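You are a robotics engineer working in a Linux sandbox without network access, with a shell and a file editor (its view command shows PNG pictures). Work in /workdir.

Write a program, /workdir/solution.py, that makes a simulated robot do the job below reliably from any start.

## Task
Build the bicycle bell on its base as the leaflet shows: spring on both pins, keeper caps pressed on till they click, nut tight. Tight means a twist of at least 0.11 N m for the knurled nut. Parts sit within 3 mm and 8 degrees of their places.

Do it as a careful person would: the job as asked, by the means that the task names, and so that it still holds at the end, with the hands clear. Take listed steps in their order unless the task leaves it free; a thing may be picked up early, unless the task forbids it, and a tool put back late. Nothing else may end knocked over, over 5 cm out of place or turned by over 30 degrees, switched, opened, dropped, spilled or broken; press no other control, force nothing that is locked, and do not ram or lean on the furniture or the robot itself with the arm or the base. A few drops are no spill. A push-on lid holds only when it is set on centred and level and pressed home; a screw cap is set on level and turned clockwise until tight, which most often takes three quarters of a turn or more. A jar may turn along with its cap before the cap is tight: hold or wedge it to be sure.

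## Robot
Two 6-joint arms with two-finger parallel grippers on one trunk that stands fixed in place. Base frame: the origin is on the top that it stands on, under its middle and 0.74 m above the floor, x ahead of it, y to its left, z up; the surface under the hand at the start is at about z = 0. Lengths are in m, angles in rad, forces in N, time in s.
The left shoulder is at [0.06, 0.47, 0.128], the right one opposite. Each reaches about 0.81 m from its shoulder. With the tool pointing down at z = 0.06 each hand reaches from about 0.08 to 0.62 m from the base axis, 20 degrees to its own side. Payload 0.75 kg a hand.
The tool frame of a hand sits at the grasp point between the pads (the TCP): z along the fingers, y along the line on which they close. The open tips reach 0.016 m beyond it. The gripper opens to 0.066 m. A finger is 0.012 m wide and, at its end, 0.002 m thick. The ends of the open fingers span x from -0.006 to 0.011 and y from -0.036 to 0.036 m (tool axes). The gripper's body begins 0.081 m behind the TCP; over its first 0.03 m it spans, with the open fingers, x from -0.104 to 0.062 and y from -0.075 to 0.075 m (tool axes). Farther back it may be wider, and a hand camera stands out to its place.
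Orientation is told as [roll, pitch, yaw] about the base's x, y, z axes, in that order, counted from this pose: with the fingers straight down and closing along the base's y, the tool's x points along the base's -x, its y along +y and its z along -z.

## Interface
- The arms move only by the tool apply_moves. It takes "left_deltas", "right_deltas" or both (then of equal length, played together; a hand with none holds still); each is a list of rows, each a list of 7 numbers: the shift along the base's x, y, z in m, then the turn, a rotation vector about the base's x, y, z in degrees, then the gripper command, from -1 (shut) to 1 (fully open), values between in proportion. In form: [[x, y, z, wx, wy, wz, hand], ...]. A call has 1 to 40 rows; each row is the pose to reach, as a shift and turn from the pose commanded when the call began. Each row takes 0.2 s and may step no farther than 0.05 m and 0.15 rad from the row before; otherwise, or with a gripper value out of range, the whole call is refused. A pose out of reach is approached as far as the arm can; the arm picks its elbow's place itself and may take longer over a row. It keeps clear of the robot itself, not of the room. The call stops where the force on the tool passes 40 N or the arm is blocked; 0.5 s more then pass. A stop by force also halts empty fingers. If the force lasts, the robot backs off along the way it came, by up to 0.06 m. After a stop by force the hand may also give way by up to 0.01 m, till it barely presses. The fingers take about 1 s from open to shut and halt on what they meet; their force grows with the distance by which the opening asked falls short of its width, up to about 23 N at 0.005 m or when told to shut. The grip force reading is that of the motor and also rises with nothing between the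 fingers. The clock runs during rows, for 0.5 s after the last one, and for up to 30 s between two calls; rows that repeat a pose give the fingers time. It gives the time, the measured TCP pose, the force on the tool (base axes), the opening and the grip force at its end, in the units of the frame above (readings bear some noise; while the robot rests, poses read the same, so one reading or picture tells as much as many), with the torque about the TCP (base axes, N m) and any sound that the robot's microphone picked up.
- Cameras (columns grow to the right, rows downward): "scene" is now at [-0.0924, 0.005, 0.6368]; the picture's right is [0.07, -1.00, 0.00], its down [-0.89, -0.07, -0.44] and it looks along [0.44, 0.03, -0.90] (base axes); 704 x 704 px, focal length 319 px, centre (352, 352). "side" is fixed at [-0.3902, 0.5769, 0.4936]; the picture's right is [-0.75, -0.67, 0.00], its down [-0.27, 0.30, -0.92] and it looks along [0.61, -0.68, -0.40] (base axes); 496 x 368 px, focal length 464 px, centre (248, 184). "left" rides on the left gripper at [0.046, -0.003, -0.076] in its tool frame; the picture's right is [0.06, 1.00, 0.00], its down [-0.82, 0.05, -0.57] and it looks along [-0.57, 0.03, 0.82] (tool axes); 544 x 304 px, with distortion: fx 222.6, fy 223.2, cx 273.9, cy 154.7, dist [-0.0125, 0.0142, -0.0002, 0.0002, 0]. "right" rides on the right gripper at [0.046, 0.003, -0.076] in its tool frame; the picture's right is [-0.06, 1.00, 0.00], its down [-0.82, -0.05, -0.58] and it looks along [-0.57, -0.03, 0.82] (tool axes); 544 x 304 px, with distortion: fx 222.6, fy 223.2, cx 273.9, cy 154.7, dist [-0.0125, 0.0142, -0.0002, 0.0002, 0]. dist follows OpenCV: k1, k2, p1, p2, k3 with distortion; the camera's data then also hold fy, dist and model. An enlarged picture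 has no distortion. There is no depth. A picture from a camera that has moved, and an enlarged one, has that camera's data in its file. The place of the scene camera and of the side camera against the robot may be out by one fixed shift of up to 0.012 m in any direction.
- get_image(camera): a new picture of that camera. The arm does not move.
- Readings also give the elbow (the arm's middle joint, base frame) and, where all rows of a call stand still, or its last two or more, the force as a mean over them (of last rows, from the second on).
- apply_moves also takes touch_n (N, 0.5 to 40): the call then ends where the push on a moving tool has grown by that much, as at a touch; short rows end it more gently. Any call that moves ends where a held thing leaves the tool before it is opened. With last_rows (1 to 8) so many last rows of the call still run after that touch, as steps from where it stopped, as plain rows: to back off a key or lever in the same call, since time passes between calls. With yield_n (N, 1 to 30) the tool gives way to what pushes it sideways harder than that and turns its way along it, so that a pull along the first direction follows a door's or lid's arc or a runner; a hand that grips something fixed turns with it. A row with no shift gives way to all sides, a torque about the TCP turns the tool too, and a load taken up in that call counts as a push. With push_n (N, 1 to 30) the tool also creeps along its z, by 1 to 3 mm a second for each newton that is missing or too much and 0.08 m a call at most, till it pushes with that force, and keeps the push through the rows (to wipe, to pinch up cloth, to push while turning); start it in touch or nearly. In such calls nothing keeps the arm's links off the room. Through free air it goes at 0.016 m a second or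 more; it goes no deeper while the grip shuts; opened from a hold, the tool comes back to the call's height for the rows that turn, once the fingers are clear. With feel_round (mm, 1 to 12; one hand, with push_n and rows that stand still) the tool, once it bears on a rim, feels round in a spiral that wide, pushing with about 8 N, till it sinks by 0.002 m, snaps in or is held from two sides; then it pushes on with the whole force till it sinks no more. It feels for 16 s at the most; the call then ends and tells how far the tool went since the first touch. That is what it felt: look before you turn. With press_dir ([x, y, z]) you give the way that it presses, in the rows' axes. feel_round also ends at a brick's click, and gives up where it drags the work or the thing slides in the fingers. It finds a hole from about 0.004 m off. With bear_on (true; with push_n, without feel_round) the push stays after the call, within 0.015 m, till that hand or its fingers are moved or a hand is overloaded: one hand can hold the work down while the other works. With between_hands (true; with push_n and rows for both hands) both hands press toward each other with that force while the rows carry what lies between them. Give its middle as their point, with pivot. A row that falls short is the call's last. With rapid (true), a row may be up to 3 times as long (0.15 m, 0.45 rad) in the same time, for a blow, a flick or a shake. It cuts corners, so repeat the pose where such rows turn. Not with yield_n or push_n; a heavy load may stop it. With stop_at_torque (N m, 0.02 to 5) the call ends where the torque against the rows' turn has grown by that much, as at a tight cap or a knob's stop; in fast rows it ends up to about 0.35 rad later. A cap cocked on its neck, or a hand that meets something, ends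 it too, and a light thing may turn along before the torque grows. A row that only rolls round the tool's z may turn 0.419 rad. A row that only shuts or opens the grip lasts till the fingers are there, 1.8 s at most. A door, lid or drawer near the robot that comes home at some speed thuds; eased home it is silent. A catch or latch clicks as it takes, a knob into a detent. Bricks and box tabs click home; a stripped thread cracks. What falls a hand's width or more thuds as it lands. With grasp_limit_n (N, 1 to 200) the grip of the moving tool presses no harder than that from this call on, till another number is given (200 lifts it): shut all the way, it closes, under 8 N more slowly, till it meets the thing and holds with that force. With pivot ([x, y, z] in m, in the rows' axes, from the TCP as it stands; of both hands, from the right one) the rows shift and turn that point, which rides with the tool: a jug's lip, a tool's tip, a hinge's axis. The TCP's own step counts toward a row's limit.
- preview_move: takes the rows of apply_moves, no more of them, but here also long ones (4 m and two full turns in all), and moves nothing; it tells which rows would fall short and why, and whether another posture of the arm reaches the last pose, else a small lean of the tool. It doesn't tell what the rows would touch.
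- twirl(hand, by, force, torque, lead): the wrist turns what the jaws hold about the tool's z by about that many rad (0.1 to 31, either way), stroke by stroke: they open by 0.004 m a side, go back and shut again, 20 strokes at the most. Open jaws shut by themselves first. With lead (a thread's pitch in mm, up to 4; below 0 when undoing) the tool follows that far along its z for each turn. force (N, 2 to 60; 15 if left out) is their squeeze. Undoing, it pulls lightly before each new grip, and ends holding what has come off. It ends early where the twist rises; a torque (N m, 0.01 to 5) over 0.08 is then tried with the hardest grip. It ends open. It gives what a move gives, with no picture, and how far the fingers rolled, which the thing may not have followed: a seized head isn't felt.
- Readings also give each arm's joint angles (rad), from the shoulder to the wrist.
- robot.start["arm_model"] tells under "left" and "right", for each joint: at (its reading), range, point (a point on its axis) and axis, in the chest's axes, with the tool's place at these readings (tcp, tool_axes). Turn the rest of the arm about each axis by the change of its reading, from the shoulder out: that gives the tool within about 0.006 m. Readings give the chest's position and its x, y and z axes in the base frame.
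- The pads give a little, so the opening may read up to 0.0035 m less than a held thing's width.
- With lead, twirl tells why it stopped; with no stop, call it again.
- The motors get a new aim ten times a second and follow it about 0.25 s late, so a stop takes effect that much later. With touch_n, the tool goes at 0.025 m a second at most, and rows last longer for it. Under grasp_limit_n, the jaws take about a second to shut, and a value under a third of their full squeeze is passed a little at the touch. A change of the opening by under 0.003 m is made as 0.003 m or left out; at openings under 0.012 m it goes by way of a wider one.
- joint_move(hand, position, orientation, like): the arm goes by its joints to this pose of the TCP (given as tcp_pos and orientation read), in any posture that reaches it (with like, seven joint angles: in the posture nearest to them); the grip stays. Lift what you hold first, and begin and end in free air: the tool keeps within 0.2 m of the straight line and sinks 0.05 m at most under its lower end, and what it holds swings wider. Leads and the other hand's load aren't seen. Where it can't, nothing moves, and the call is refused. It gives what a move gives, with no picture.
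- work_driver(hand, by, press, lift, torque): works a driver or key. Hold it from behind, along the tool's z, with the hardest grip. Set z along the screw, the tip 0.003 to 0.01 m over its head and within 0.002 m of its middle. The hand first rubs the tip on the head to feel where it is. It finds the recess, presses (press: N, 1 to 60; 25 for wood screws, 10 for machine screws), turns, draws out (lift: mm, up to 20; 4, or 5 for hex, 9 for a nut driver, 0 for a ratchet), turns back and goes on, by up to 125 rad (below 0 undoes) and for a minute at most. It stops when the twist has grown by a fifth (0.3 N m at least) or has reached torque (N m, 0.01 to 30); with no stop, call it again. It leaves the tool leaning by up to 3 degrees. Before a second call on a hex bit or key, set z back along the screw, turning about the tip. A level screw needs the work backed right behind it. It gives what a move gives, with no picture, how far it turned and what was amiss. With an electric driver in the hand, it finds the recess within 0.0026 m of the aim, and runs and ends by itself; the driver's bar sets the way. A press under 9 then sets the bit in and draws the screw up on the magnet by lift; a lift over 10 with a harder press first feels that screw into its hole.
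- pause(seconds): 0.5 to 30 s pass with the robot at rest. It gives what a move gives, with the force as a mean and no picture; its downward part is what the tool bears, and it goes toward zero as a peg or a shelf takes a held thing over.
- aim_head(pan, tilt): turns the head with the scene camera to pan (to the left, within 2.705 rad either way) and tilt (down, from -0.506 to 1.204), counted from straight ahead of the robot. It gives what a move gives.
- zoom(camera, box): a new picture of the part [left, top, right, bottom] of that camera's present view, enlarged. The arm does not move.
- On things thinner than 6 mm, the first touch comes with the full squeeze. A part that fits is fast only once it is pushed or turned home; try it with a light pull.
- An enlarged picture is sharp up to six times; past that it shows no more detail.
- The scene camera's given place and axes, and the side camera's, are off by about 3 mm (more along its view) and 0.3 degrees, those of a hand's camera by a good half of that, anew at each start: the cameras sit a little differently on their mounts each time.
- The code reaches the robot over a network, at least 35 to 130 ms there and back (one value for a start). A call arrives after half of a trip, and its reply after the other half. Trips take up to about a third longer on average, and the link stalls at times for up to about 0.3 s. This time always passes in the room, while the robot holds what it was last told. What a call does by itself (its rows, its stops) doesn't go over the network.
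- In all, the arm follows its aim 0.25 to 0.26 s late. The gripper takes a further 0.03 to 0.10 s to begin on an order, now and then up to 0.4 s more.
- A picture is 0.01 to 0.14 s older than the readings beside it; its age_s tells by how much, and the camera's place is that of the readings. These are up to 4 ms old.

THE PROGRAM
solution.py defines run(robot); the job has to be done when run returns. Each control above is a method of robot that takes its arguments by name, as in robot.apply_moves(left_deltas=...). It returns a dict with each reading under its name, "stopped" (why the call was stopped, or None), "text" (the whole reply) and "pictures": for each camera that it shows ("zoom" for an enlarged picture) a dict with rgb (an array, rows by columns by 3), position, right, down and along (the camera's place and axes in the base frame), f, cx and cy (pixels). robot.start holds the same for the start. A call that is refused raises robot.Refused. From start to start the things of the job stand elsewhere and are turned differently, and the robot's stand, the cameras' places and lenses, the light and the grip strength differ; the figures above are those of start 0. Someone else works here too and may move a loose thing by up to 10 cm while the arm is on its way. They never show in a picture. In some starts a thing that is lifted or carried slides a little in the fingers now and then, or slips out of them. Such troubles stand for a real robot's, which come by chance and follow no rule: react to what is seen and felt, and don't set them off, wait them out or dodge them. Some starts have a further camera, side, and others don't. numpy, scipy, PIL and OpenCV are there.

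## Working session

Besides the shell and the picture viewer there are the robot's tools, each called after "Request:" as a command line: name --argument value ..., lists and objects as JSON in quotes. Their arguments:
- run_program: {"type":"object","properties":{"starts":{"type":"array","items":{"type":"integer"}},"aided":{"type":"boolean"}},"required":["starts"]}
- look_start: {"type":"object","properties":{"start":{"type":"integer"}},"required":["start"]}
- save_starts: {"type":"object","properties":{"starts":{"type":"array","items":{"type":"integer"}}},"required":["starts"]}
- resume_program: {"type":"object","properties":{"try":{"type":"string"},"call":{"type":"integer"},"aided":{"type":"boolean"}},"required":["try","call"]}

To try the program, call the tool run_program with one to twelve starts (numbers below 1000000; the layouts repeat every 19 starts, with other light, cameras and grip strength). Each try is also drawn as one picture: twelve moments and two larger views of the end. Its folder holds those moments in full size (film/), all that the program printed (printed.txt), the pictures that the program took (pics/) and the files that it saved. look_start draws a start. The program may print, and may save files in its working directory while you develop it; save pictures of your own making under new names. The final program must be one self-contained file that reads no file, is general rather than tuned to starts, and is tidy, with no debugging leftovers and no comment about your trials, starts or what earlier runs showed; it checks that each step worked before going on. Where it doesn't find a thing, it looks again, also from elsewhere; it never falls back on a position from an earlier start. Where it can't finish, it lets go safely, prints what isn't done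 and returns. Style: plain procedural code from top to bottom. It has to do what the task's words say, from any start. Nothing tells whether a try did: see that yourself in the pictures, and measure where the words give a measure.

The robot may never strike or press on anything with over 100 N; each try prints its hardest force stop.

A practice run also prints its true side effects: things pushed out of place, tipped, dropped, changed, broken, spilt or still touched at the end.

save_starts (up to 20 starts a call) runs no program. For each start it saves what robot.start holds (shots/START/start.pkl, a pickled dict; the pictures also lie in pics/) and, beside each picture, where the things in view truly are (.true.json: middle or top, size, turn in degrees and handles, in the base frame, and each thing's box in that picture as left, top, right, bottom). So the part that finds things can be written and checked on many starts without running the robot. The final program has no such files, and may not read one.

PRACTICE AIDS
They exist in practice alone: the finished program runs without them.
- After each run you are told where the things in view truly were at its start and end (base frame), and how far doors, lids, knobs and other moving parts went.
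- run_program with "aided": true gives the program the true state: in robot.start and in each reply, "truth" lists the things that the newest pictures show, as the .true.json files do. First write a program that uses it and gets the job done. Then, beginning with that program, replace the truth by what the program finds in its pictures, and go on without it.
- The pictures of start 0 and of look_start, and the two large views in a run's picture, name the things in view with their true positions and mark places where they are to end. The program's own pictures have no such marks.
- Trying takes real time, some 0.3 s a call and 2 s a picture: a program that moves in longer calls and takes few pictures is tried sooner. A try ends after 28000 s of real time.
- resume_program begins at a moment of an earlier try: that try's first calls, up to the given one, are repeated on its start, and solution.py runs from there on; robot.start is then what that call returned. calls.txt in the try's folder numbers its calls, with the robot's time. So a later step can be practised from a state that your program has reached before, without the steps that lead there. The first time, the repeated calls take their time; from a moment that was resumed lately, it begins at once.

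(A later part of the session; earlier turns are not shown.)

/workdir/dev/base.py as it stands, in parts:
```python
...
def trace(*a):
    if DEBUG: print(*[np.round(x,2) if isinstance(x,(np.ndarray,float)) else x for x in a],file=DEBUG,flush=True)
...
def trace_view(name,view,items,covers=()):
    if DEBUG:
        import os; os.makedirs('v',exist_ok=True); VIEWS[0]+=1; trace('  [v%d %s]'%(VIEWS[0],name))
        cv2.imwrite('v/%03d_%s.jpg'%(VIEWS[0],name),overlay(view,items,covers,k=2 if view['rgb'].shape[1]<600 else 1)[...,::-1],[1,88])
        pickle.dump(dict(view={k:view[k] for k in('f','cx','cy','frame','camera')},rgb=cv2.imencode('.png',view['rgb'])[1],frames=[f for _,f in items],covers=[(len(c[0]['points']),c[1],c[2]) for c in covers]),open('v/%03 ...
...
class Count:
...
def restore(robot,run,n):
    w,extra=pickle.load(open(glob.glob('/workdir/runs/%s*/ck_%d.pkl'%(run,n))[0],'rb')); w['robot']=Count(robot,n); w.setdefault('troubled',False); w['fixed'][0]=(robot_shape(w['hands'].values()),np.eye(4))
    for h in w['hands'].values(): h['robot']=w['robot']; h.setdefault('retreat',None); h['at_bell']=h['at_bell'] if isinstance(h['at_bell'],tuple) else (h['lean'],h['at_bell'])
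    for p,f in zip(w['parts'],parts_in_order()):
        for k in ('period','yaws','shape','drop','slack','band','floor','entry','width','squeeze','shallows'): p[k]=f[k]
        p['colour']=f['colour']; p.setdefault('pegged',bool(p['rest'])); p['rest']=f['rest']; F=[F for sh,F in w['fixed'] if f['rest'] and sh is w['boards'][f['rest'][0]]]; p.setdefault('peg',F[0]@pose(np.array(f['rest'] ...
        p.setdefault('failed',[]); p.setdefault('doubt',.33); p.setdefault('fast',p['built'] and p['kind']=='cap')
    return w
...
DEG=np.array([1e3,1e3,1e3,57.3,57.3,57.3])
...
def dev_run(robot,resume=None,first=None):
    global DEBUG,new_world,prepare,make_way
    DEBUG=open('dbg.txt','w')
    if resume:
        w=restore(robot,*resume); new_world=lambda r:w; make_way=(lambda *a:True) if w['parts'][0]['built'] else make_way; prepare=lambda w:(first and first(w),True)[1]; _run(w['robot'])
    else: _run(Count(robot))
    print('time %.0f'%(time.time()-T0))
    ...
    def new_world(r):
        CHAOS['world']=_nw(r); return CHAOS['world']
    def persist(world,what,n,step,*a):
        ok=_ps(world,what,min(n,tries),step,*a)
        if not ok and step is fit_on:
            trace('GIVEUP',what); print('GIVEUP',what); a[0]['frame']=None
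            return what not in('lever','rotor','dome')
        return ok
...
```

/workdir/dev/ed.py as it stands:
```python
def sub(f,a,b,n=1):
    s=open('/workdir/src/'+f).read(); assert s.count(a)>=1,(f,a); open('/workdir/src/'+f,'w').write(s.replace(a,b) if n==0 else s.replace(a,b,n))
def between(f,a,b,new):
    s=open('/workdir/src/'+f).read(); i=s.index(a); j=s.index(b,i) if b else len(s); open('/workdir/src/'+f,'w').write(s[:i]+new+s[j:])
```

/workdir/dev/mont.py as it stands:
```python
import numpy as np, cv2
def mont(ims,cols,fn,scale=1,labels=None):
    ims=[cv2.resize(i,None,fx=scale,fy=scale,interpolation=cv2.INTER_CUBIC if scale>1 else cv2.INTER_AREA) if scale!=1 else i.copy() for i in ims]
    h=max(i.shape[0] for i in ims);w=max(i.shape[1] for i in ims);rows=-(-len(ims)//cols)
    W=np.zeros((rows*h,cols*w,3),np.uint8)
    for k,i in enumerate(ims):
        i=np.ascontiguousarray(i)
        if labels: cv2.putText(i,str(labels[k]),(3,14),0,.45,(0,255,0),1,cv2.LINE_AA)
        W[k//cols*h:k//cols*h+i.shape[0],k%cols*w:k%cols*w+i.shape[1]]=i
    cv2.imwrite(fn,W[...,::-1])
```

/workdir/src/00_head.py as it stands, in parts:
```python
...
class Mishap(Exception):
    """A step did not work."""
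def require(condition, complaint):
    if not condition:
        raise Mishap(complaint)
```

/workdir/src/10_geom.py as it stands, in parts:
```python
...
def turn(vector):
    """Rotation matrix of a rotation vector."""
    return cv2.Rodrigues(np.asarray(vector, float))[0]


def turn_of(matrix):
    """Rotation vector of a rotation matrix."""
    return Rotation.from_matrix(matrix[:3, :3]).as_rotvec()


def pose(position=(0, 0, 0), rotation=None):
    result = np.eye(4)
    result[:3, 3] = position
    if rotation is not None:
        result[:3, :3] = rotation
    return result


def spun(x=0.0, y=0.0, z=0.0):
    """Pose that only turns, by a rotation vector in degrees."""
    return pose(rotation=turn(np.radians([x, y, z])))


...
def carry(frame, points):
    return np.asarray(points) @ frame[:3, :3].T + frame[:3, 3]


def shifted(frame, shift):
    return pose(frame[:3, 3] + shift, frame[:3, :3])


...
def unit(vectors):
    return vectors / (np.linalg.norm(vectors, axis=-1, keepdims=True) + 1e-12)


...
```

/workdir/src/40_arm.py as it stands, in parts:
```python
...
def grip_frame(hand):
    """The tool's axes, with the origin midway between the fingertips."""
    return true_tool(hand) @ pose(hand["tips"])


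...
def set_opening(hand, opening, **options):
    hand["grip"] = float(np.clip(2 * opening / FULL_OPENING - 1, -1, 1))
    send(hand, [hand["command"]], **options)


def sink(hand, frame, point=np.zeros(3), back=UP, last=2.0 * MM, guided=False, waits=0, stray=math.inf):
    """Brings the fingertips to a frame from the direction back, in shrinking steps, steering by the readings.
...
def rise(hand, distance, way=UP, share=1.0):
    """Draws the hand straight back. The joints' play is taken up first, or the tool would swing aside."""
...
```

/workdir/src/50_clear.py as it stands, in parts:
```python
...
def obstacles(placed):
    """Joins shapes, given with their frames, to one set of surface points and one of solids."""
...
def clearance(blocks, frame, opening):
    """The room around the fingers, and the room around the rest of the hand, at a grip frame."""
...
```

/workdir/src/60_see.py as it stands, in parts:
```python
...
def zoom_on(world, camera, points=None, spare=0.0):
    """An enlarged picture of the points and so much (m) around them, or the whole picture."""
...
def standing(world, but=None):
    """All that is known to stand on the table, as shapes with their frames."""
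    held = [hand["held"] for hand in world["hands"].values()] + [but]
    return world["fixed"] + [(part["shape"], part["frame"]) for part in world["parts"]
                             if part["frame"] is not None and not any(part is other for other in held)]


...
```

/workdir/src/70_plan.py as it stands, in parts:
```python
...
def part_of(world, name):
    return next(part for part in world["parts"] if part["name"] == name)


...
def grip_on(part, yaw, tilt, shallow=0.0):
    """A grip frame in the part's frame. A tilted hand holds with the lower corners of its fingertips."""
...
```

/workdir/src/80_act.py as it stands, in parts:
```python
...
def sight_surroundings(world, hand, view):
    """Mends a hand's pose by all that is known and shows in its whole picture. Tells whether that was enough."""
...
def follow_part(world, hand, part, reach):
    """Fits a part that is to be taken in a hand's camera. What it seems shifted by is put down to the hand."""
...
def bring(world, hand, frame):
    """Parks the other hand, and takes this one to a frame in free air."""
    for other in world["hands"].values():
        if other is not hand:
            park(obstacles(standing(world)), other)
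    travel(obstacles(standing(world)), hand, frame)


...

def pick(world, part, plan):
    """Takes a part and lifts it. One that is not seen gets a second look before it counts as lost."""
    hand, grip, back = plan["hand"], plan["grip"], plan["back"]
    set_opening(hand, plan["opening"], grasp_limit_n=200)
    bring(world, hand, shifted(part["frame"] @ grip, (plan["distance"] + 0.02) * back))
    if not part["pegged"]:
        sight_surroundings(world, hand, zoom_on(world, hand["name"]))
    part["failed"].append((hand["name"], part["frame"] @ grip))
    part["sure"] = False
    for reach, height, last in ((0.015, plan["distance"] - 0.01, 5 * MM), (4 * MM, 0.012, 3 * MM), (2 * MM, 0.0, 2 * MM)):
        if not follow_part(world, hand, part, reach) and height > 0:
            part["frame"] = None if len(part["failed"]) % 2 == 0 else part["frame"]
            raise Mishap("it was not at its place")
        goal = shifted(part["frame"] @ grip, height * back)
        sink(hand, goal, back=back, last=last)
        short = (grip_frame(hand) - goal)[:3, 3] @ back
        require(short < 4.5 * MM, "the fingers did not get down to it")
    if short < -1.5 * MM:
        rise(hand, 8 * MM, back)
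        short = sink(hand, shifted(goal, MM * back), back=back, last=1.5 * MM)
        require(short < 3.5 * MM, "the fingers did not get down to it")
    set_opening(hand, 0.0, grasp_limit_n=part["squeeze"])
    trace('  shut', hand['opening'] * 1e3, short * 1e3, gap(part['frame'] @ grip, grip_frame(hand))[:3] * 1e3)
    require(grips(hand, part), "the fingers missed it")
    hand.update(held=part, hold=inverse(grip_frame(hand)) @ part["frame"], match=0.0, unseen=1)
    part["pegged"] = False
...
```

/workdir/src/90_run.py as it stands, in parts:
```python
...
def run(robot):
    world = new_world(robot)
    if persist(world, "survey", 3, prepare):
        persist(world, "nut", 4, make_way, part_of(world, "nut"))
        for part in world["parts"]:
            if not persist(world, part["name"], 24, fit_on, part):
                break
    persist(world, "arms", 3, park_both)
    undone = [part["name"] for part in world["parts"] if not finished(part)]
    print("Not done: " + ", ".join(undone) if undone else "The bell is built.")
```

```bash
cd /workdir; cp -r src /tmp/src_034; cat dev/ed.py; cat src/30_fit.py; cat > /tmp/e.py <<'E'
exec(open('/workdir/dev/ed.py').read())
sub('80_act.py','''def pick(world, part, plan):''','''def rake(world, hand, part):
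    """Draws a part toward a slanting hand, with the undersides of the shut fingers, which reach over it."""
    frame, top = grip_frame(hand), carry(part["frame"], part["corners"])[:, 2].max()
    way = unit(-frame[:3, 2] * [1, 1, 0])
    hook = pose([*(carry(part["frame"], part["middle"]) - 9 * MM * way)[:2], top - 2.5 * MM + 5 * MM * abs(frame[2, 0])], frame[:3, :3])
    above = shifted(hook, 8 * MM * UP)
    require(min(clearance(obstacles(standing(world, part)), above, 0.0)) > 2 * MM, "there is no room to reach over it")
    rise(hand, (above - frame)[2, 3] + 3 * MM)
    set_opening(hand, 0.0)
    sink(hand, above, back=way, last=4 * MM)
    sink(hand, hook)
    trace('  hook', gap(hook, grip_frame(hand)) * DEG)
    sink(hand, shifted(hook, SHOVE * way), back=-way, last=5 * MM)
    part["frame"], part["failed"] = shifted(part["frame"], 0.8 * SHOVE * way), []
    rise(hand, HOVER)


def pick(world, part, plan):''')
sub('80_act.py','''        require(short < 4.5 * MM, "the fingers did not get down to it")
    if short < -1.5 * MM:''','''        if short > 4.5 * MM and "robot's body" in hand["reply"]["text"] and back[2] < 0.85:
            rake(world, hand, part)
            raise Mishap("it lay too near the mast")
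        require(short < 4.5 * MM, "the fingers did not get down to it")
    if short < -1.5 * MM:''')
sub('90_run.py','''persist(world, "nut", 4, make_way''','''persist(world, "nut", 8, make_way''')
E
python /tmp/e.py; cat > solution.py <<'E'
exec(open('/workdir/dev/base.py').read())
def _run(robot):
    world = new_world(robot)
    persist(world, "nut", 4, make_way, part_of(world, "nut"))
def run(robot): dev_run(robot, resume=('035_start46', 49))
E
```

```text
def sub(f,a,b,n=1):
    s=open('/workdir/src/'+f).read(); assert s.count(a)>=1,(f,a); open('/workdir/src/'+f,'w').write(s.replace(a,b) if n==0 else s.replace(a,b,n))
def between(f,a,b,new):
    s=open('/workdir/src/'+f).read(); i=s.index(a); j=s.index(b,i) if b else len(s); open('/workdir/src/'+f,'w').write(s[:i]+new+s[j:])
# ---------------------------------------------------------------- fitting shapes to pictures

def prepared(picture):
    """Adds the camera's pose and the colour gradients to a picture."""
    axes = np.array([picture["right"], picture["down"], picture["along"]]).T
    view = dict(picture, frame=pose(picture["position"], Rotation.from_matrix(axes).as_matrix()))
    smooth = cv2.GaussianBlur(picture["rgb"].astype(np.float32), (0, 0), 0.9)
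    gain = 1.0 / (cv2.blur(smooth.mean(2), (9, 9)) + 60.0)[..., None]
    view["smooth"] = smooth
    view["gx"] = cv2.Sobel(smooth, cv2.CV_32F, 1, 0, scale=0.125) * gain
    view["gy"] = cv2.Sobel(smooth, cv2.CV_32F, 0, 1, scale=0.125) * gain
    view["grain"] = max(0.003, float(np.median(np.sqrt((view["gx"][::3, ::3] ** 2).sum(2)))))
    return view


def project(view, points):
    local = carry(inverse(view["frame"]), points)
    return local[..., :2] / local[..., 2:].clip(1e-3) * view["f"] + [view["cx"], view["cy"]] - 0.5


def sight(view, pixels):
    """Directions of the lines of sight through pixels."""
    flat = (np.asarray(pixels, float) + 0.5 - [view["cx"], view["cy"]]) / view["f"]
    return unit(np.concatenate([flat, np.ones_like(flat[..., :1])], -1) @ view["frame"][:3, :3].T)


def at_height(view, pixels, height):
    rays, eye = sight(view, pixels), view["frame"][:3, 3]
    return eye + rays * (height - eye[2]) / rays[..., 2:]


def seen_edges(shape, frame, view, covers=(), border=2):
    """The shape's edge points that show in a view: their numbers, places, pixels and normals.

    A shape may consist of pieces, each of which may hide those after it."""
    if "pieces" in shape:
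        placed = [(piece, frame @ place, MM) for piece, place in shape["pieces"]]
        found = [seen_edges(piece, place, view, [*covers, *placed[:index]], border)
                 for index, (piece, place, _) in enumerate(placed)]
        return tuple(np.concatenate(items) for items in zip(*found))
    eye = view["frame"][:3, 3]
    points, tangents = outlines(shape, carry(inverse(frame), eye))
    points, tangents = carry(frame, points), tangents @ frame[:3, :3].T
    pixels = project(view, points)
    ways = project(view, points + 0.1 * MM * tangents) - pixels
    height, width = view["rgb"].shape[:2]
    lengths = np.linalg.norm(ways, axis=1) * np.linalg.norm(points - eye, axis=1) / (0.1 * MM * view["f"])
    keep = np.flatnonzero((pixels > border).all(1) & (pixels < [width - 1 - border, height - 1 - border]).all(1)
                          & (lengths > 0.3))
    keep = keep[~hidden(shape, frame, eye, points[keep])]
    for cover, place, slack in covers:
        keep = keep[~hidden(cover, place, eye, points[keep], slack)]
    return keep, points[keep], pixels[keep], unit(ways[keep]) @ [[0, 1], [-1, 0]]


def edge_peaks(view, pixels, normals, reach):
    """Offsets and strengths (0 to 1) of the picture's edges along each normal."""
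    steps = np.arange(-reach - 1, reach + 2, dtype=np.float32)
    ways = normals @ [[0, -1], [1, 0]]
    spots = (pixels[:, None] + steps[None, :, None] * normals[:, None]).astype(np.float32)
    gx = gy = 0
    for slide in (-1.5, 0.0, 1.5):
        grid = spots + (slide * ways[:, None]).astype(np.float32)
        gx = gx + cv2.remap(view["gx"], grid, None, cv2.INTER_LINEAR) / 3
        gy = gy + cv2.remap(view["gy"], grid, None, cv2.INTER_LINEAR) / 3
    across = np.linalg.norm(gx * normals[:, None, :1] + gy * normals[:, None, 1:], axis=2)
    along = np.linalg.norm(gx * ways[:, None, :1] + gy * ways[:, None, 1:], axis=2)
    before, here, after = across[:, :-2], across[:, 1:-1], across[:, 2:]
    offsets = steps[1:-1] + 0.5 * (before - after) / np.minimum(before - 2 * here + after, -1e-9)
    excess = (here - 2.0 * along[:, 1:-1] - view["grain"]).clip(0)
    peaks = (here > before) & (here >= after)
    return np.where(peaks, offsets, 0), peaks * excess / (excess + 0.012)


def edge_slopes(view, origin, points, normals):
    """How each edge moves along its normal, in pixels, when the shape is nudged."""
    local = carry(inverse(view["frame"]), points)
    slopes = np.c_[normals, -(normals * local[:, :2]).sum(1) / local[:, 2]] * view["f"] / local[:, 2:]
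    slopes = slopes @ view["frame"][:3, :3].T
    return np.c_[slopes, np.cross(points - origin, slopes)]


def spread(across, up, tilt, yaw):
    """Covariance of a pose from spreads in mm and degrees."""
    return np.diag(np.r_[np.array([across, across, up]) * MM, np.radians([tilt, tilt, yaw])] ** 2)


def refine(shape, frame, views, prior, covariance, covers=(), widths=(4.0, 2.0, 1.0, 0.7)):
    """Pulls the shape's edges onto the pictures' edges. Gives the frame, the match and its covariance."""
    stiffness = np.linalg.inv(covariance)
    match, hessian = 0.0, stiffness
    for width in widths:
        found = []
        for view in views:
            _, points, pixels, normals = seen_edges(shape, frame, view, covers)
            if len(points):
                found.append((edge_slopes(view, frame[:3, 3], points, normals),
                              *edge_peaks(view, pixels, normals, int(2.5 * width + 1.5))))
        if sum(len(item[0]) for item in found) < 12:
            return frame, 0.0, covariance
        slopes, offsets, strengths = (np.concatenate(items) for items in zip(*found))
        step, off_prior = np.zeros(6), gap(prior, frame)
        for _ in range(5):
            misses = offsets - (slopes @ step)[:, None]
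            pulls = strengths * np.exp(-0.5 * (misses / width) ** 2)
            totals = pulls.sum(1)
            aims = (pulls * offsets).sum(1) / (totals + 1e-9)
            weights = totals / (totals + 0.3) * min(0.5, 100 / len(slopes)) / width ** 2
            hessian = slopes.T @ (weights[:, None] * slopes) + stiffness
            step = np.linalg.solve(hessian, slopes.T @ (weights * aims) - stiffness @ off_prior)
        match = float(pulls.max(1).mean())
        frame = nudged(frame, step)
    return frame, match, np.linalg.inv(hessian)


def edge_maps(view):
    """For each of twelve directions, how strong an edge lies near each pixel."""
    if "maps" not in view:
        gx, gy = view["gx"], view["gy"]
        xx, xy, yy = (gx * gx).sum(2), (gx * gy).sum(2), (gy * gy).sum(2)
        view["maps"] = []
        for angle in np.arange(12) * np.pi / 12:
            c, s = math.cos(angle), math.sin(angle)
            across = (c * c * xx + 2 * c * s * xy + s * s * yy).clip(0)
            excess = (np.sqrt(across) - 1.5 * np.sqrt((xx + yy - across).clip(0)) - 1.5 * view["grain"]).clip(0)
            near = cv2.GaussianBlur(cv2.dilate(excess / (excess + 0.015), np.ones((3, 3), np.uint8)), (0, 0), 1.0)
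            view["maps"].append(near - 0.6 * cv2.blur(near, (21, 21)))
    return view["maps"]


def slide(shape, frame, view, reach, covers=(), count=1):
    """Slides the shape's edges over the picture, up to reach pixels. Gives the best scores and pixel shifts."""
    _, _, pixels, normals = seen_edges(shape, frame, view, covers, border=-reach // 2)
    if len(pixels) < 12:
        return []
    chosen = np.linspace(0, len(pixels) - 1, min(len(pixels), 300)).astype(int)
    bins = np.round(np.arctan2(normals[chosen, 1], normals[chosen, 0]) * 12 / np.pi).astype(int) % 12
    maps, (height, width) = edge_maps(view), view["rgb"].shape[:2]
    scores = np.zeros((2 * reach + 1, 2 * reach + 1), np.float32)
    for (u, v), index in zip(np.round(pixels[chosen]).astype(int) - reach, bins):
        left, top = max(u, 0), max(v, 0)
        right, bottom = min(u + 2 * reach + 1, width), min(v + 2 * reach + 1, height)
        if right > left and bottom > top:
            scores[top - v:bottom - v, left - u:right - u] += maps[index][top:bottom, left:right]
    best = []
    for _ in range(count):
        _, score, _, spot = cv2.minMaxLoc(scores)
        best.append((score / len(chosen), np.array(spot) - reach))
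        cv2.circle(scores, spot, 6, -1e3, -1)
    return best


def moved_in_view(frame, view, shift, covariance):
    """The likeliest shift of the frame that moves its image by so many pixels."""
    origin = frame[:3, 3]
    start, eye = project(view, origin), view["frame"][:3, 3]
    ray = sight(view, start + shift)
    stiffness = np.linalg.inv(covariance[:3, :3])
    return shifted(frame, eye + ray * (ray @ stiffness @ (origin - eye)) / (ray @ stiffness @ ray) - origin)


def fits_near(shape, guesses, views, covariance, reach, covers=(), tries=6):
    """The likeliest fits near the guessed frames, searched within reach (m) in the first view.

    The first guess is also tried where it stands."""
    view, starts = views[0], []
    for guess in guesses:
        pixels = int(np.clip(reach * view["f"] / norm(guess[:3, 3] - view["frame"][:3, 3]), 3, 200))
        for score, shift in slide(shape, guess, view, pixels, covers, 2):
            starts.append((score, moved_in_view(guess, view, shift, covariance)))
    starts.sort(key=lambda item: -item[0])
    starts = [start for score, start in starts[:tries] if score >= 0.6 * starts[0][0]] + guesses[:1]
    return [refine(shape, start, views, start, covariance, covers) for start in starts]


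def locate(*arguments):
    """The best of those fits: its frame, its match and its covariance."""
    return max(fits_near(*arguments), key=lambda item: item[1])
```

Request:
resume_program --try "035_start46" --call 49 --aided true

```text
start 46: the program ran to its end; ended at 170 s after 74 calls; force stops 0; side effects: none; picture: runs/036_start46/film.png
truly, at the start (base frame, m): thumb lever middle [0.206, -0.214, 0.032], turned 86.0 degrees; return spring middle [0.205, -0.117, 0.025], turned 86.0 degrees; step gear middle [0.293, -0.227, 0.027], turned 86.0 degrees; bell rotor middle [0.312, -0.09, 0.027], turned 136.0 degrees; striker ring middle [0.239, 0.114, 0.025], turned 75.0 degrees; striker ring middle [0.253, 0.167, 0.025], turned 75.0 degrees; bell dome middle [0.343, 0.182, 0.018], turned -159.0 degrees; keeper cap middle [0.266, 0.215, 0.024], turned 75.0 degrees; keeper cap middle [0.278, 0.259, 0.024], turned 75.0 degrees; knurled nut middle [0.066, -0.037, 0.007], turned -174.0 degrees; gear board middle [0.247, -0.169, 0.016], turned 86.0 degrees; dome board middle [0.204, 0.196, 0.013], turned 75.0 degrees
truly, at the end (base frame, m): thumb lever middle [0.206, -0.214, 0.032], turned 86.0 degrees; return spring middle [0.205, -0.117, 0.025], turned 86.0 degrees; step gear middle [0.293, -0.227, 0.027], turned 86.0 degrees; bell rotor middle [0.312, -0.09, 0.027], turned 136.0 degrees; striker ring middle [0.239, 0.114, 0.025], turned 75.0 degrees; striker ring middle [0.253, 0.167, 0.025], turned 75.0 degrees; bell dome middle [0.343, 0.182, 0.018], turned -159.0 degrees; keeper cap middle [0.266, 0.215, 0.024], turned 75.0 degrees; keeper cap middle [0.278, 0.259, 0.024], turned 75.0 degrees; knurled nut middle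 [0.067, -0.029, 0.007], turned 178.0 degrees; gear board middle [0.247, -0.169, 0.016], turned 86.0 degrees; leaflet middle [-0.209, 0.045, 0.133], turned 76.0 degrees; dome board middle [0.204, 0.196, 0.013], turned 75.0 degrees
Trouble with the nut: it lay too near the mast
Trouble with the nut: what was taken for it is something else
time 105
```

```bash
cd /workdir; cat runs/036_start46/dbg.txt | tr -s ' ' | cut -c1-200 | tail -n +22; ls runs/036_start46/v runs/036_start46/film; cat dev/vm.py
```

```text
 sink 16.5 [ 26.59 0.77 -17.56] [ 0.18 -0.11 0.01] F6
 sink 11.1 [ 15.82 0.54 -11.04] [ 0.3 -0.24 -0.06] F6
 sink 6.8 [10.1 0.14 -7.96] [ 0.19 -0.24 -0.06] F7
 sink 4.5 [ 6.31 -0.63 -4.96] [ 0.19 -0.24 -0.06] F5
 sink 3.0 [ 4.81 0.15 -2.95] [ 0.24 -0.1 -0.17] F6
 sink 3.0 [ 1.7 0.8 -1.55] [ 0.24 -0.17 -0.09] F6
 sink 2.3 [-0.5 -0.25 -0.46] [ 0.19 -0.24 -0.06] F6
 [v6 nut]
 part nut 0.55 [-3. 0.67 0.09 -0.26 0.14 0.21]
 sink 4.3 [ 7.18 1.21 -4.45] [-0.07 -0.03 0.24] F6
 sink 3.0 [ 6.98 1.21 -4.55] [-0.07 -0.03 0.24] F6
 REPLY None right hand out of reach, approached as far as the arm can: row 1 (row 1: the arm would meet the robot's body; short by 0.004 m and 0.0 rad)
 REPLY None right hand out of reach, approached as far as the arm can: row 1 (row 1: the arm would meet the robot's body; short by 0.016 m and 0.035 rad)
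 rise [-0.1 0.11 -0.09] [ 0.06 0. -0. ] [0.1, -4.6, 2.6]
 REPLY None right hand out of reach, approached as far as the arm can: row 1 (row 1: the arm would meet the robot's body; short by 0.003 m and 0.0 rad)
 rise [-0.1 0.31 0.01] [ 0.06 0. -0. ] [-0.3, -4.4, 2.9]
 rise [-0.2 0.61 0.11] [ 0.06 0. -0. ] [0.5, -4.4, 3.5]
 REPLY None right hand out of reach, approached as far as the arm can: row 1 (row 1: the arm would meet the robot's body; short by 0.003 m and 0.0 rad)
 rise [-0.1 0.54 0.03] [ 0.17 0. -0. ] [0.7, -3.8, 2.9]
 rise [-0.1 0.74 0.13] [ 0.17 0. -0. ] [-0.1, -3.8, 3.0]
 REPLY None right hand out of reach, approached as far as the arm can: row 1 (row 1: the arm would meet the robot's body; short by 0.003 m and 0.0 rad)
 rise [-0.1 0.94 0.23] [ 0.17 0. -0. ] [0.3, -2.5, 2.9]
 sink 4.0 [11.19 0.75 14.58] [ 0.8 -0.02 0.06] F2
 sink 4.0 [ 7.41 -0.52 12.48] [ 0.8 0.02 -0.01] F2
 REPLY None right hand out of reach, approached as far as the arm can: row 1 (row 1: the arm would meet the robot's body; short by 0.007 m and 0.0 rad)
 hook [-0.67 -7.09 -4.17 -0.75 -0.02 0.12]
 sink 9.8 [-21.79 -1.47 -0.61] [-0.17 -0.01 0. ] F6
 sink 7.6 [-14.92 0.05 -1.21] [-0.17 -0. 0. ] F6
 sink 5.2 [-8.91 -0.41 -0.51] [-0.17 -0.01 0.12] F6
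 sink 5.0 [-4.51 -0.07 -0.51] [-0.17 -0. -0.11] F6
 sink 4.5 [-0.13 -0.49 -0.93] [-0.28 -0.04 -0.04] F6
 rise [ 0.58 3.23 13.49] [ 1.5 -0.36 -0. ] [-0.3, -0.5, -6.8]
 rise [ 0.89 2.69 25.45] [ 1.8 -0.52 0.11] [-0.3, 0.3, -5.9]
 rise [ 0.91 1.19 35.45] [ 1.79 -0.52 -0.01] [0.2, 0.9, -5.5]
MISHAP nut it lay too near the mast
 rise [-1.44 -2.02 9.07] [ 1.33 -0.14 0.33] [0.8, 6.9, -2.9]
 rise [ 0.98 -3.89 9.79] [ 2.42 -0.19 0.29] [-1.4, 2.9, 1.6]
 rise [ 1.47 -5.89 7.4 ] [ 2.94 -0.29 0.44] [-0.1, 1.4, 3.8]
 rise [ 5.02 -9.17 2.52] [ 3.01 -0.35 0.28] [-1.1, 1.6, 4.5]
 rise [ 6.09 -17.58 -3.19] [ 2.48 -0.17 0.22] [-1.7, 2.1, 2.4]
 rise [ 12.05 -33.08 -8.79] [ 1.52 -0.18 0.45] [-0.3, 6.3, -4.2]
 rise [ 19.24 -49.6 -2.11] [ 1.93 -0.15 0.44] [0.4, 5.8, -4.7]
#### checkpoint 109 way t=86
 travel right 5 [15. 23. 50. 7.] [15. 7.]
 [v7 around]
 around 0.39 2088 [-1.94 1.03 1.75 0.15 -0.02 1.22]
 [v8 identify]
 identify nut right [ 63. -49. 8.] 98 0.05 | true [ 67. -29. 7.] 0
 travel right 4 [ 9. 46. 13.] [ 9. 13.]
 [v9 around]
 around 0.62 336 [1.54 0.72 0.81 0.68 1.21 0.7 ]
 [v10 identify]
 identify nut right [ 68. -40. 10.] 61 0.16 | true [ 67. -29. 7.] 0
MISHAP nut what was taken for it is something else
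#### checkpoint 123 way t=105
runs/036_start46/film:
00_0s.png
01_14s.png
02_25s.png
03_49s.png
04_62s.png
05_83s.png
06_97s.png
07_108s.png
08_120s.png
09_142s.png
10_159s.png
11_170s.png

runs/036_start46/v:
001.pkl
001_around.jpg
002.pkl
002_identify.jpg
003.pkl
003_around.jpg
004.pkl
004_nut.jpg
005.pkl
005_nut.jpg
006.pkl
006_nut.jpg
007.pkl
007_around.jpg
008.pkl
008_identify.jpg
009.pkl
009_around.jpg
010.pkl
010_identify.jpg
id_002.pkl
id_008.pkl
id_010.pkl
import sys,glob,cv2
sys.path.insert(0,'/workdir/dev')
from mont import mont
d=glob.glob('/workdir/runs/%s*'%sys.argv[1])[0]; ids=eval(sys.argv[2]); ims=[];L=[]
cols=int(sys.argv[3]) if len(sys.argv)>3 else 3; H=int(sys.argv[4]) if len(sys.argv)>4 else 420
for i in ids:
    f=glob.glob(d+'/v/%03d_*.jpg'%i)
    if not f: continue
    im=cv2.imread(f[0])[...,::-1]; k=min(H/im.shape[0],1.3*H/im.shape[1]); ims.append(cv2.resize(im,None,fx=k,fy=k,interpolation=cv2.INTER_AREA)); L.append(f[0].split('/')[-1][:-4]+' %dx%d'%im.shape[1::-1])
mont(ims,cols,'/tmp/m.png',labels=L)
```

```bash
cd /workdir; cat > solution.py <<'E'
exec(open('/workdir/dev/base.py').read())
def _run(robot):
    w = new_world(robot); nut=part_of(w,'nut'); F0=pose([.067,-.040,0]); hand=w['hands']['right']
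    set_opening(hand,.021)
    for tilt,yaw,rl in ((-54,90,0),(-54,80,0),(-54,70,0),(-54,90,0),(-54,100,0),(-54,90,0),(-54,90,10),(-54,90,-10),(-54,90,0),(36,250,0),(30,260,0),(42,250,0),(-10,90,0)):
        F=F0@spun(z=yaw)@grip_on(nut,0,tilt)@spun(z=rl); F=shifted(F,-.08*F[:3,2]+[0,-.02,0.01]+np.array([0,-.06,.04])*(tilt==-10))
        try:
            bring(w,hand,F)
            for k in range(2): ok=sight_surroundings(w,hand,zoom_on(w,'right'))
            print(tilt,yaw,rl,ok,np.round((grip_frame(hand)[:3,3]-carry(hand['read'],[0,0,.016]))*1e3),np.round(np.degrees(turn_of(hand['lean'])),1),np.round(hand['reply']['right_joint angles'],2))
        except Exception as e: print(tilt,yaw,rl,e)
def run(robot): dev_run(robot, resume=('035_start46', 49))
E
```

```text
(no output)
```

Request:
resume_program --try "035_start46" --call 49 --aided true

```text
start 46: the program ran to its end; ended at 178 s after 82 calls; force stops 0; side effects: none; picture: runs/037_start46/film.png
truly, at the start (base frame, m): thumb lever middle [0.206, -0.214, 0.032], turned 86.0 degrees; return spring middle [0.205, -0.117, 0.025], turned 86.0 degrees; step gear middle [0.293, -0.227, 0.027], turned 86.0 degrees; bell rotor middle [0.312, -0.09, 0.027], turned 136.0 degrees; striker ring middle [0.239, 0.114, 0.025], turned 75.0 degrees; striker ring middle [0.253, 0.167, 0.025], turned 75.0 degrees; bell dome middle [0.343, 0.182, 0.018], turned -159.0 degrees; keeper cap middle [0.266, 0.215, 0.024], turned 75.0 degrees; keeper cap middle [0.278, 0.259, 0.024], turned 75.0 degrees; knurled nut middle [0.066, -0.037, 0.007], turned -174.0 degrees; gear board middle [0.247, -0.169, 0.016], turned 86.0 degrees; dome board middle [0.204, 0.196, 0.013], turned 75.0 degrees
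truly, at the end (base frame, m): thumb lever middle [0.206, -0.214, 0.032], turned 86.0 degrees; return spring middle [0.205, -0.117, 0.025], turned 86.0 degrees; step gear middle [0.293, -0.227, 0.027], turned 86.0 degrees; bell rotor middle [0.312, -0.09, 0.027], turned 136.0 degrees; striker ring middle [0.239, 0.114, 0.025], turned 75.0 degrees; striker ring middle [0.253, 0.167, 0.025], turned 75.0 degrees; bell dome middle [0.343, 0.182, 0.018], turned -159.0 degrees; keeper cap middle [0.266, 0.215, 0.024], turned 75.0 degrees; keeper cap middle [0.278, 0.259, 0.024], turned 75.0 degrees; knurled nut middle [0.066, -0.037, 0.007], turned -174.0 degrees; gear board middle [0.247, -0.169, 0.016], turned 86.0 degrees; leaflet middle [-0.209, 0.045, 0.133], turned 76.0 degrees; dome board middle [0.204, 0.196, 0.013], turned 75.0 degrees
-54 90 0 True [ 14. -10.   1.] [ 1.  -1.1 -3.8] [ 1.56 -0.14  0.    2.69  0.1  -0.32 -0.17]
-54 80 0 True [15. -9. -1.] [ 0.3 -0.1 -4.9] [ 1.78 -0.11  0.    2.68  0.73 -0.4  -0.51]
-54 70 0 True [ 18. -13.  -4.] [ 0.4  0.6 -4.6] [ 1.94 -0.07  0.    2.61  1.18 -0.55 -0.71]
-54 90 0 True [14. -4. -0.] [ 0.7 -1.5 -3.6] [ 1.56 -0.14  0.    2.68 -0.19 -0.35  0.13]
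-54 100 0 True [ 9. -1.  1.] [ 1.3 -2.  -3.3] [ 1.35 -0.13  0.    2.67 -1.   -0.42  0.66]
-54 90 0 True [12. -5.  1.] [ 0.9 -1.2 -3.9] [ 1.54 -0.16  0.    2.7  -0.22 -0.3   0.13]
-54 90 10 True [ 9. -6.  2.] [ 0.9 -1.1 -4.5] [ 1.54 -0.15  0.    2.7  -0.24 -0.32  0.33]
-54 90 -10 True [14. -3. -0.] [ 0.8 -1.6 -3.5] [ 1.52 -0.14  0.    2.69 -0.31 -0.34  0.02]
-54 90 0 True [13. -5.  0.] [ 0.9 -1.3 -3.7] [ 1.56 -0.16  0.    2.69 -0.18 -0.3   0.12]
36 250 0 False [14. -0.  5.] [ 0.9 -1.3 -3.7] [ 1.81 -0.12  0.    2.37 -0.73  0.48 -2.04]
30 260 0 False [14.  0.  5.] [ 0.9 -1.3 -3.7] [ 1.67 -0.12  0.    2.29 -0.26  0.49 -2.73]
42 250 0 False [14. -0.  5.] [ 0.9 -1.3 -3.7] [ 1.86 -0.13  0.    2.46 -1.13  0.42 -1.61]
-10 90 0 True [  6. -16.  -2.] [ 7.4 -5.3  1.5] [ 1.59 -0.11  0.    2.01 -0.01  1.09 -0.05]
time 103
```

```bash
cd /workdir; cat > /tmp/e.py <<'E'
exec(open('/workdir/dev/ed.py').read())
between('80_act.py','def rake(','def pick(','''def rake(world, hand, part):
    """Draws a part away from the mast toward a slanting hand, whose shut fingers reach over it and bear on its top."""
    frame, top = grip_frame(hand), carry(part["frame"], part["corners"])[:, 2].max()
    way, middle = unit(-frame[:3, 2] * [1, 1, 0]), carry(part["frame"], part["middle"]) * [1, 1, 0]
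    aside = unit(middle - (middle @ way) * way)
    above = pose(middle - 8 * MM * way + 2 * MM * aside + (top + 4 * MM + 5 * MM * abs(frame[2, 0])) * UP, frame[:3, :3])
    require(min(clearance(obstacles(standing(world, part)), above, 0.0)) > 2 * MM, "there is no room to reach over it")
    rise(hand, 0.02, -frame[:3, 2])
    set_opening(hand, 0.0)
    sink(hand, shifted(above, 0.016 * way), back=unit(way - UP), last=5 * MM)
    follow_part(world, hand, part, 4 * MM)
    sink(hand, above, back=way, last=3 * MM)
    trace('  above', gap(above, grip_frame(hand)) * DEG, hand['lead'] * DEG)
    sink(hand, shifted(grip_frame(hand), MM * way + (above - grip_frame(hand))[2, 3] * UP - 8 * MM * UP), guided=True)
    trace('  hook', gap(above, grip_frame(hand)) * DEG, hand['lead'] * DEG)
    trace_view('hook', zoom_on(world, hand['name']), [])
    sink(hand, shifted(grip_frame(hand), SHOVE * way - 1.5 * MM * UP), back=-way, last=5 * MM)
    part["frame"], part["failed"] = shifted(part["frame"], 0.6 * SHOVE * way), []
    rise(hand, 2 * HOVER, -frame[:3, 2])
    hand["retreat"] = None


''')
E
python /tmp/e.py; cat > solution.py <<'E'
exec(open('/workdir/dev/base.py').read())
def _run(robot):
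    world = new_world(robot)
    persist(world, "nut", 2, make_way, part_of(world, "nut"))
def run(robot): dev_run(robot, resume=('035_start46', 49))
E
```

```text
(no output)
```

Request:
resume_program --try "035_start46" --call 49 --aided true

```text
start 46: the program ran to its end; ended at 178 s after 76 calls; force stops 0; side effects: none; picture: runs/038_start46/film.png
truly, at the start (base frame, m): thumb lever middle [0.206, -0.214, 0.032], turned 86.0 degrees; return spring middle [0.205, -0.117, 0.025], turned 86.0 degrees; step gear middle [0.293, -0.227, 0.027], turned 86.0 degrees; bell rotor middle [0.312, -0.09, 0.027], turned 136.0 degrees; striker ring middle [0.239, 0.114, 0.025], turned 75.0 degrees; striker ring middle [0.253, 0.167, 0.025], turned 75.0 degrees; bell dome middle [0.343, 0.182, 0.018], turned -159.0 degrees; keeper cap middle [0.266, 0.215, 0.024], turned 75.0 degrees; keeper cap middle [0.278, 0.259, 0.024], turned 75.0 degrees; knurled nut middle [0.066, -0.037, 0.007], turned -174.0 degrees; gear board middle [0.247, -0.169, 0.016], turned 86.0 degrees; dome board middle [0.204, 0.196, 0.013], turned 75.0 degrees
truly, at the end (base frame, m): thumb lever middle [0.206, -0.214, 0.032], turned 86.0 degrees; return spring middle [0.205, -0.117, 0.025], turned 86.0 degrees; step gear middle [0.293, -0.227, 0.027], turned 86.0 degrees; bell rotor middle [0.312, -0.09, 0.027], turned 136.0 degrees; striker ring middle [0.239, 0.114, 0.025], turned 75.0 degrees; striker ring middle [0.253, 0.167, 0.025], turned 75.0 degrees; bell dome middle [0.343, 0.182, 0.018], turned -159.0 degrees; keeper cap middle [0.266, 0.215, 0.024], turned 75.0 degrees; keeper cap middle [0.278, 0.259, 0.024], turned 75.0 degrees; knurled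 nut middle [0.066, -0.037, 0.007], turned -174.0 degrees; gear board middle [0.247, -0.169, 0.016], turned 86.0 degrees; dome board middle [0.204, 0.196, 0.013], turned 75.0 degrees; leaflet middle [-0.209, 0.045, 0.133], turned 76.0 degrees
Trouble with the nut: there is no room to reach over it
Trouble with the nut: there is no room to reach over it
time 102
```

```bash
cd /workdir; cat runs/038_start46/dbg.txt | tr -s ' ' | cut -c1-170 | tail -n +29 | head -70
```

```text
 [v6 nut]
 part nut 0.55 [-2.41 -0.03 -0.08 -0.33 0.15 0.04]
 sink 4.3 [ 7.85 2.46 -4.51] [-0.23 -0.01 0.25] F6
 REPLY None right hand out of reach, approached as far as the arm can: row 1 (row 1: the arm would meet the robot's body; short by 0.003 m and 0.0 rad)
MISHAP nut there is no room to reach over it
 rise [-0.22 -2.39 0.22] [-0.4 -0.01 0.12] [-0.5, 5.0, -5.8]
 rise [ 0.02 -4.29 2.42] [-0.4 0.05 0.33] [-0.3, 5.6, -5.8]
 rise [ 1.15 -7.49 4.42] [-0.4 0.05 0.21] [-1.2, 6.1, -6.4]
 rise [ 3.27 -12.56 7.75] [-0.28 -0.02 0.18] [-1.7, 6.3, -5.9]
 rise [ 5.23 -23.16 13.85] [-0.27 0.04 0.33] [0.5, 5.8, -4.6]
 rise [ 11.23 -41.25 24.46] [-0.21 0.03 0.32] [-1.2, 6.6, -5.1]
 rise [ 20.28 -71.29 42.31] [ 0.04 -0.06 0.17] [1.4, 5.9, -4.3]
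#### checkpoint 89 way t=55
 travel right 5 [19. 22. 25. -2.] [20. -2.]
 [v7 around]
 around 0.52 868 [-2.01 1.56 0.09 -0.05 0.65 0.84]
 [v8 identify]
 identify nut right [ 67. -41. 7.] 0 0.84 | true [ 66. -37. 7.] 0
== relay nut right -54.0
 travel right 5 [ 6. 35. 36. 26.] [ 6. 29.]
 [v9 around]
 around 0.48 959 [-10.07 -1.26 -1.37 0.56 2.64 2.91]
 [v10 nut]
 part nut 0.55 [ 0.79 1.29 -0.13 0.67 -0.02 -0.1 ]
 sink 12.5 [ 18.48 1.48 -14.47] [-0.13 0.19 0.41] F2
 sink 8.2 [17.1 -0.55 -4.81] [ 0.67 -0.09 -0.31] F6
 sink 5.8 [ 9.72 2.21 -4.71] [0.15 0.27 0.33] F6
 sink 5.0 [ 5.41 -0.65 -3.28] [-0.19 -0.05 -0.2 ] F7
 sink 6.3 [0.19 0.23 0.52] [-0.2 -0.04 -0.32] F6
 [v11 nut]
 part nut 0.48 [-2.67 -1.17 -1.39 -0.45 0.12 -0.03]
 sink 16.7 [ 24.46 0.31 -19.37] [0.13 0.01 0.23] F6
 sink 10.9 [ 16.6 0.23 -10.13] [ 0.3 -0.13 0.16] F6
 sink 6.8 [10.01 0.36 -7.22] [ 0.35 -0.02 0.3 ] F7
 sink 4.3 [ 6.82 -0.21 -4.71] [-0.11 0.14 0.02] F6
 sink 3.0 [ 5.12 0.03 -3.5 ] [-0.07 0.32 -0.32] F6
 sink 3.0 [ 2.72 0.01 -2.3 ] [-0.07 0.32 -0.2 ] F6
 sink 3.6 [-0.18 0.06 -0.8 ] [-0.07 0.32 -0.2 ] F6
 [v12 nut]
 part nut 0.53 [-1.84 0.19 -0.36 -0.21 0.12 0.43]
 REPLY None right hand out of reach, approached as far as the arm can: row 1 (row 1: the arm would meet the robot's body; short by 0.005 m and 0.0 rad)
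MISHAP nut there is no room to reach over it
```

```bash
cd /workdir; cat > /tmp/a.py <<'E'
exec(open('/workdir/dev/base.py').read())
class R: start={}; Refused=Exception
w=restore(R(),'035_start46',89); nut=part_of(w,'nut'); print(nut['frame'][:3,3], w['bell'][:3,3])
B=obstacles(standing(w,nut)); hand=w['hands']['right']
for tilt in (-48,-54,-60):
  for yaw in (80,90,100):
    F=pose(nut['frame'][:3,3])@spun(z=yaw)@grip_on(nut,0,tilt); way=unit(-F[:3,2]*[1,1,0]); s=''
    for beyond in (0,4,8):
        for up in (-2,4):
            A=pose(nut['frame'][:3,3]*[1,1,0]-beyond*MM*way+(.0138+up*MM+5*MM*abs(F[2,0]))*UP+[.002,0,0],F[:3,:3]); s+=' %d/%d:%s'%(beyond,up,np.round(np.array(clearance(B,A,0.))*1e3))
    print(tilt,yaw,np.round(np.array(clearance(B,F,.021))*1e3),s)
E
python /tmp/a.py
```

```text
[ 0.067 -0.04   0.   ] [ 0.131 -0.044  0.078]
-48 80 [ 2. 10.]  0/-2:[ 7. 18.] 0/4:[ 7. 18.] 4/-2:[ 4. 15.] 4/4:[ 5. 16.] 8/-2:[ 3. 11.] 8/4:[ 3. 16.]
-48 90 [1. 2.]  0/-2:[ 2. 11.] 0/4:[ 2. 15.] 4/-2:[1. 8.] 4/4:[ 1. 12.] 8/-2:[0. 5.] 8/4:[-0.  9.]
-48 100 [-4.  0.]  0/-2:[-1.  3.] 0/4:[-2.  7.] 4/-2:[-2.  0.] 4/4:[-3.  4.] 8/-2:[-3.  0.] 8/4:[-3.  1.]
-54 80 [2. 7.]  0/-2:[10. 17.] 0/4:[11. 21.] 4/-2:[ 8. 17.] 4/4:[ 8. 18.] 8/-2:[ 6. 15.] 8/4:[ 6. 18.]
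-54 90 [2. 7.]  0/-2:[ 5. 13.] 0/4:[ 5. 13.] 4/-2:[ 3. 11.] 4/4:[ 3. 11.] 8/-2:[2. 8.] 8/4:[ 1. 11.]
-54 100 [-0.  0.]  0/-2:[-0.  6.] 0/4:[-0.  9.] 4/-2:[-0.  2.] 4/4:[-2.  6.] 8/-2:[-1.  0.] 8/4:[-2.  3.]
-60 80 [ 2. -4.]  0/-2:[12.  6.] 0/4:[14. 12.] 4/-2:[12.  6.] 4/4:[12. 12.] 8/-2:[9. 6.] 8/4:[10. 12.]
-60 90 [ 2. -4.]  0/-2:[8. 6.] 0/4:[ 8. 12.] 4/-2:[7. 6.] 4/4:[ 6. 12.] 8/-2:[4. 6.] 8/4:[ 4. 12.]
-60 100 [ 2. -4.]  0/-2:[4. 6.] 0/4:[ 1. 12.] 4/-2:[3. 6.] 4/4:[0. 8.] 8/-2:[1. 2.] 8/4:[-1.  5.]
```

```bash
cd /workdir; cat > /tmp/e.py <<'E'
exec(open('/workdir/dev/ed.py').read())
sub('80_act.py','''    above = pose(middle - 8 * MM * way + 2 * MM * aside + (top + 4 * MM + 5 * MM * abs(frame[2, 0])) * UP, frame[:3, :3])
    require(min(clearance(obstacles(standing(world, part)), above, 0.0)) > 2 * MM, "there is no room to reach over it")
''','''    above = pose(middle - 7 * MM * way + 2 * MM * aside + (top + 8 * MM) * UP, turn(0.1 * np.cross(UP, way)) @ frame[:3, :3])
    require(min(clearance(obstacles(standing(world, part)), above, 0.0)) > MM, "there is no room to reach over it")
''')
E
python /tmp/e.py; python - <<'E'
import numpy as np,cv2
way=np.array([0,-1.,0]); z=np.array([0,.81,-.59]); print(cv2.Rodrigues(.1*np.cross([0,0,1],way))[0]@z)
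E
```

```text
[ 0.          0.86485509 -0.50618739]
```

Request:
resume_program --try "035_start46" --call 49 --aided true

```text
start 46: the program ran to its end; ended at 256 s after 134 calls; force stops 0; side effects: none; picture: runs/039_start46/film.png
truly, at the start (base frame, m): thumb lever middle [0.206, -0.214, 0.032], turned 86.0 degrees; return spring middle [0.205, -0.117, 0.025], turned 86.0 degrees; step gear middle [0.293, -0.227, 0.027], turned 86.0 degrees; bell rotor middle [0.312, -0.09, 0.027], turned 136.0 degrees; striker ring middle [0.239, 0.114, 0.025], turned 75.0 degrees; striker ring middle [0.253, 0.167, 0.025], turned 75.0 degrees; bell dome middle [0.343, 0.182, 0.018], turned -159.0 degrees; keeper cap middle [0.266, 0.215, 0.024], turned 75.0 degrees; keeper cap middle [0.278, 0.259, 0.024], turned 75.0 degrees; knurled nut middle [0.066, -0.037, 0.007], turned -174.0 degrees; gear board middle [0.247, -0.169, 0.016], turned 86.0 degrees; dome board middle [0.204, 0.196, 0.013], turned 75.0 degrees
truly, at the end (base frame, m): thumb lever middle [0.206, -0.214, 0.032], turned 86.0 degrees; return spring middle [0.205, -0.117, 0.025], turned 86.0 degrees; step gear middle [0.293, -0.227, 0.027], turned 86.0 degrees; bell rotor middle [0.312, -0.09, 0.027], turned 136.0 degrees; striker ring middle [0.239, 0.114, 0.025], turned 75.0 degrees; striker ring middle [0.253, 0.167, 0.025], turned 75.0 degrees; bell dome middle [0.343, 0.182, 0.018], turned -159.0 degrees; keeper cap middle [0.266, 0.215, 0.024], turned 75.0 degrees; keeper cap middle [0.278, 0.259, 0.024], turned 75.0 degrees; knurled nut middle [0.266, 0.009, 0.007], turned -88.0 degrees; gear board middle [0.247, -0.169, 0.016], turned 86.0 degrees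; dome board middle [0.204, 0.196, 0.013], turned 75.0 degrees
Trouble with the nut: it lay too near the mast
time 164
```

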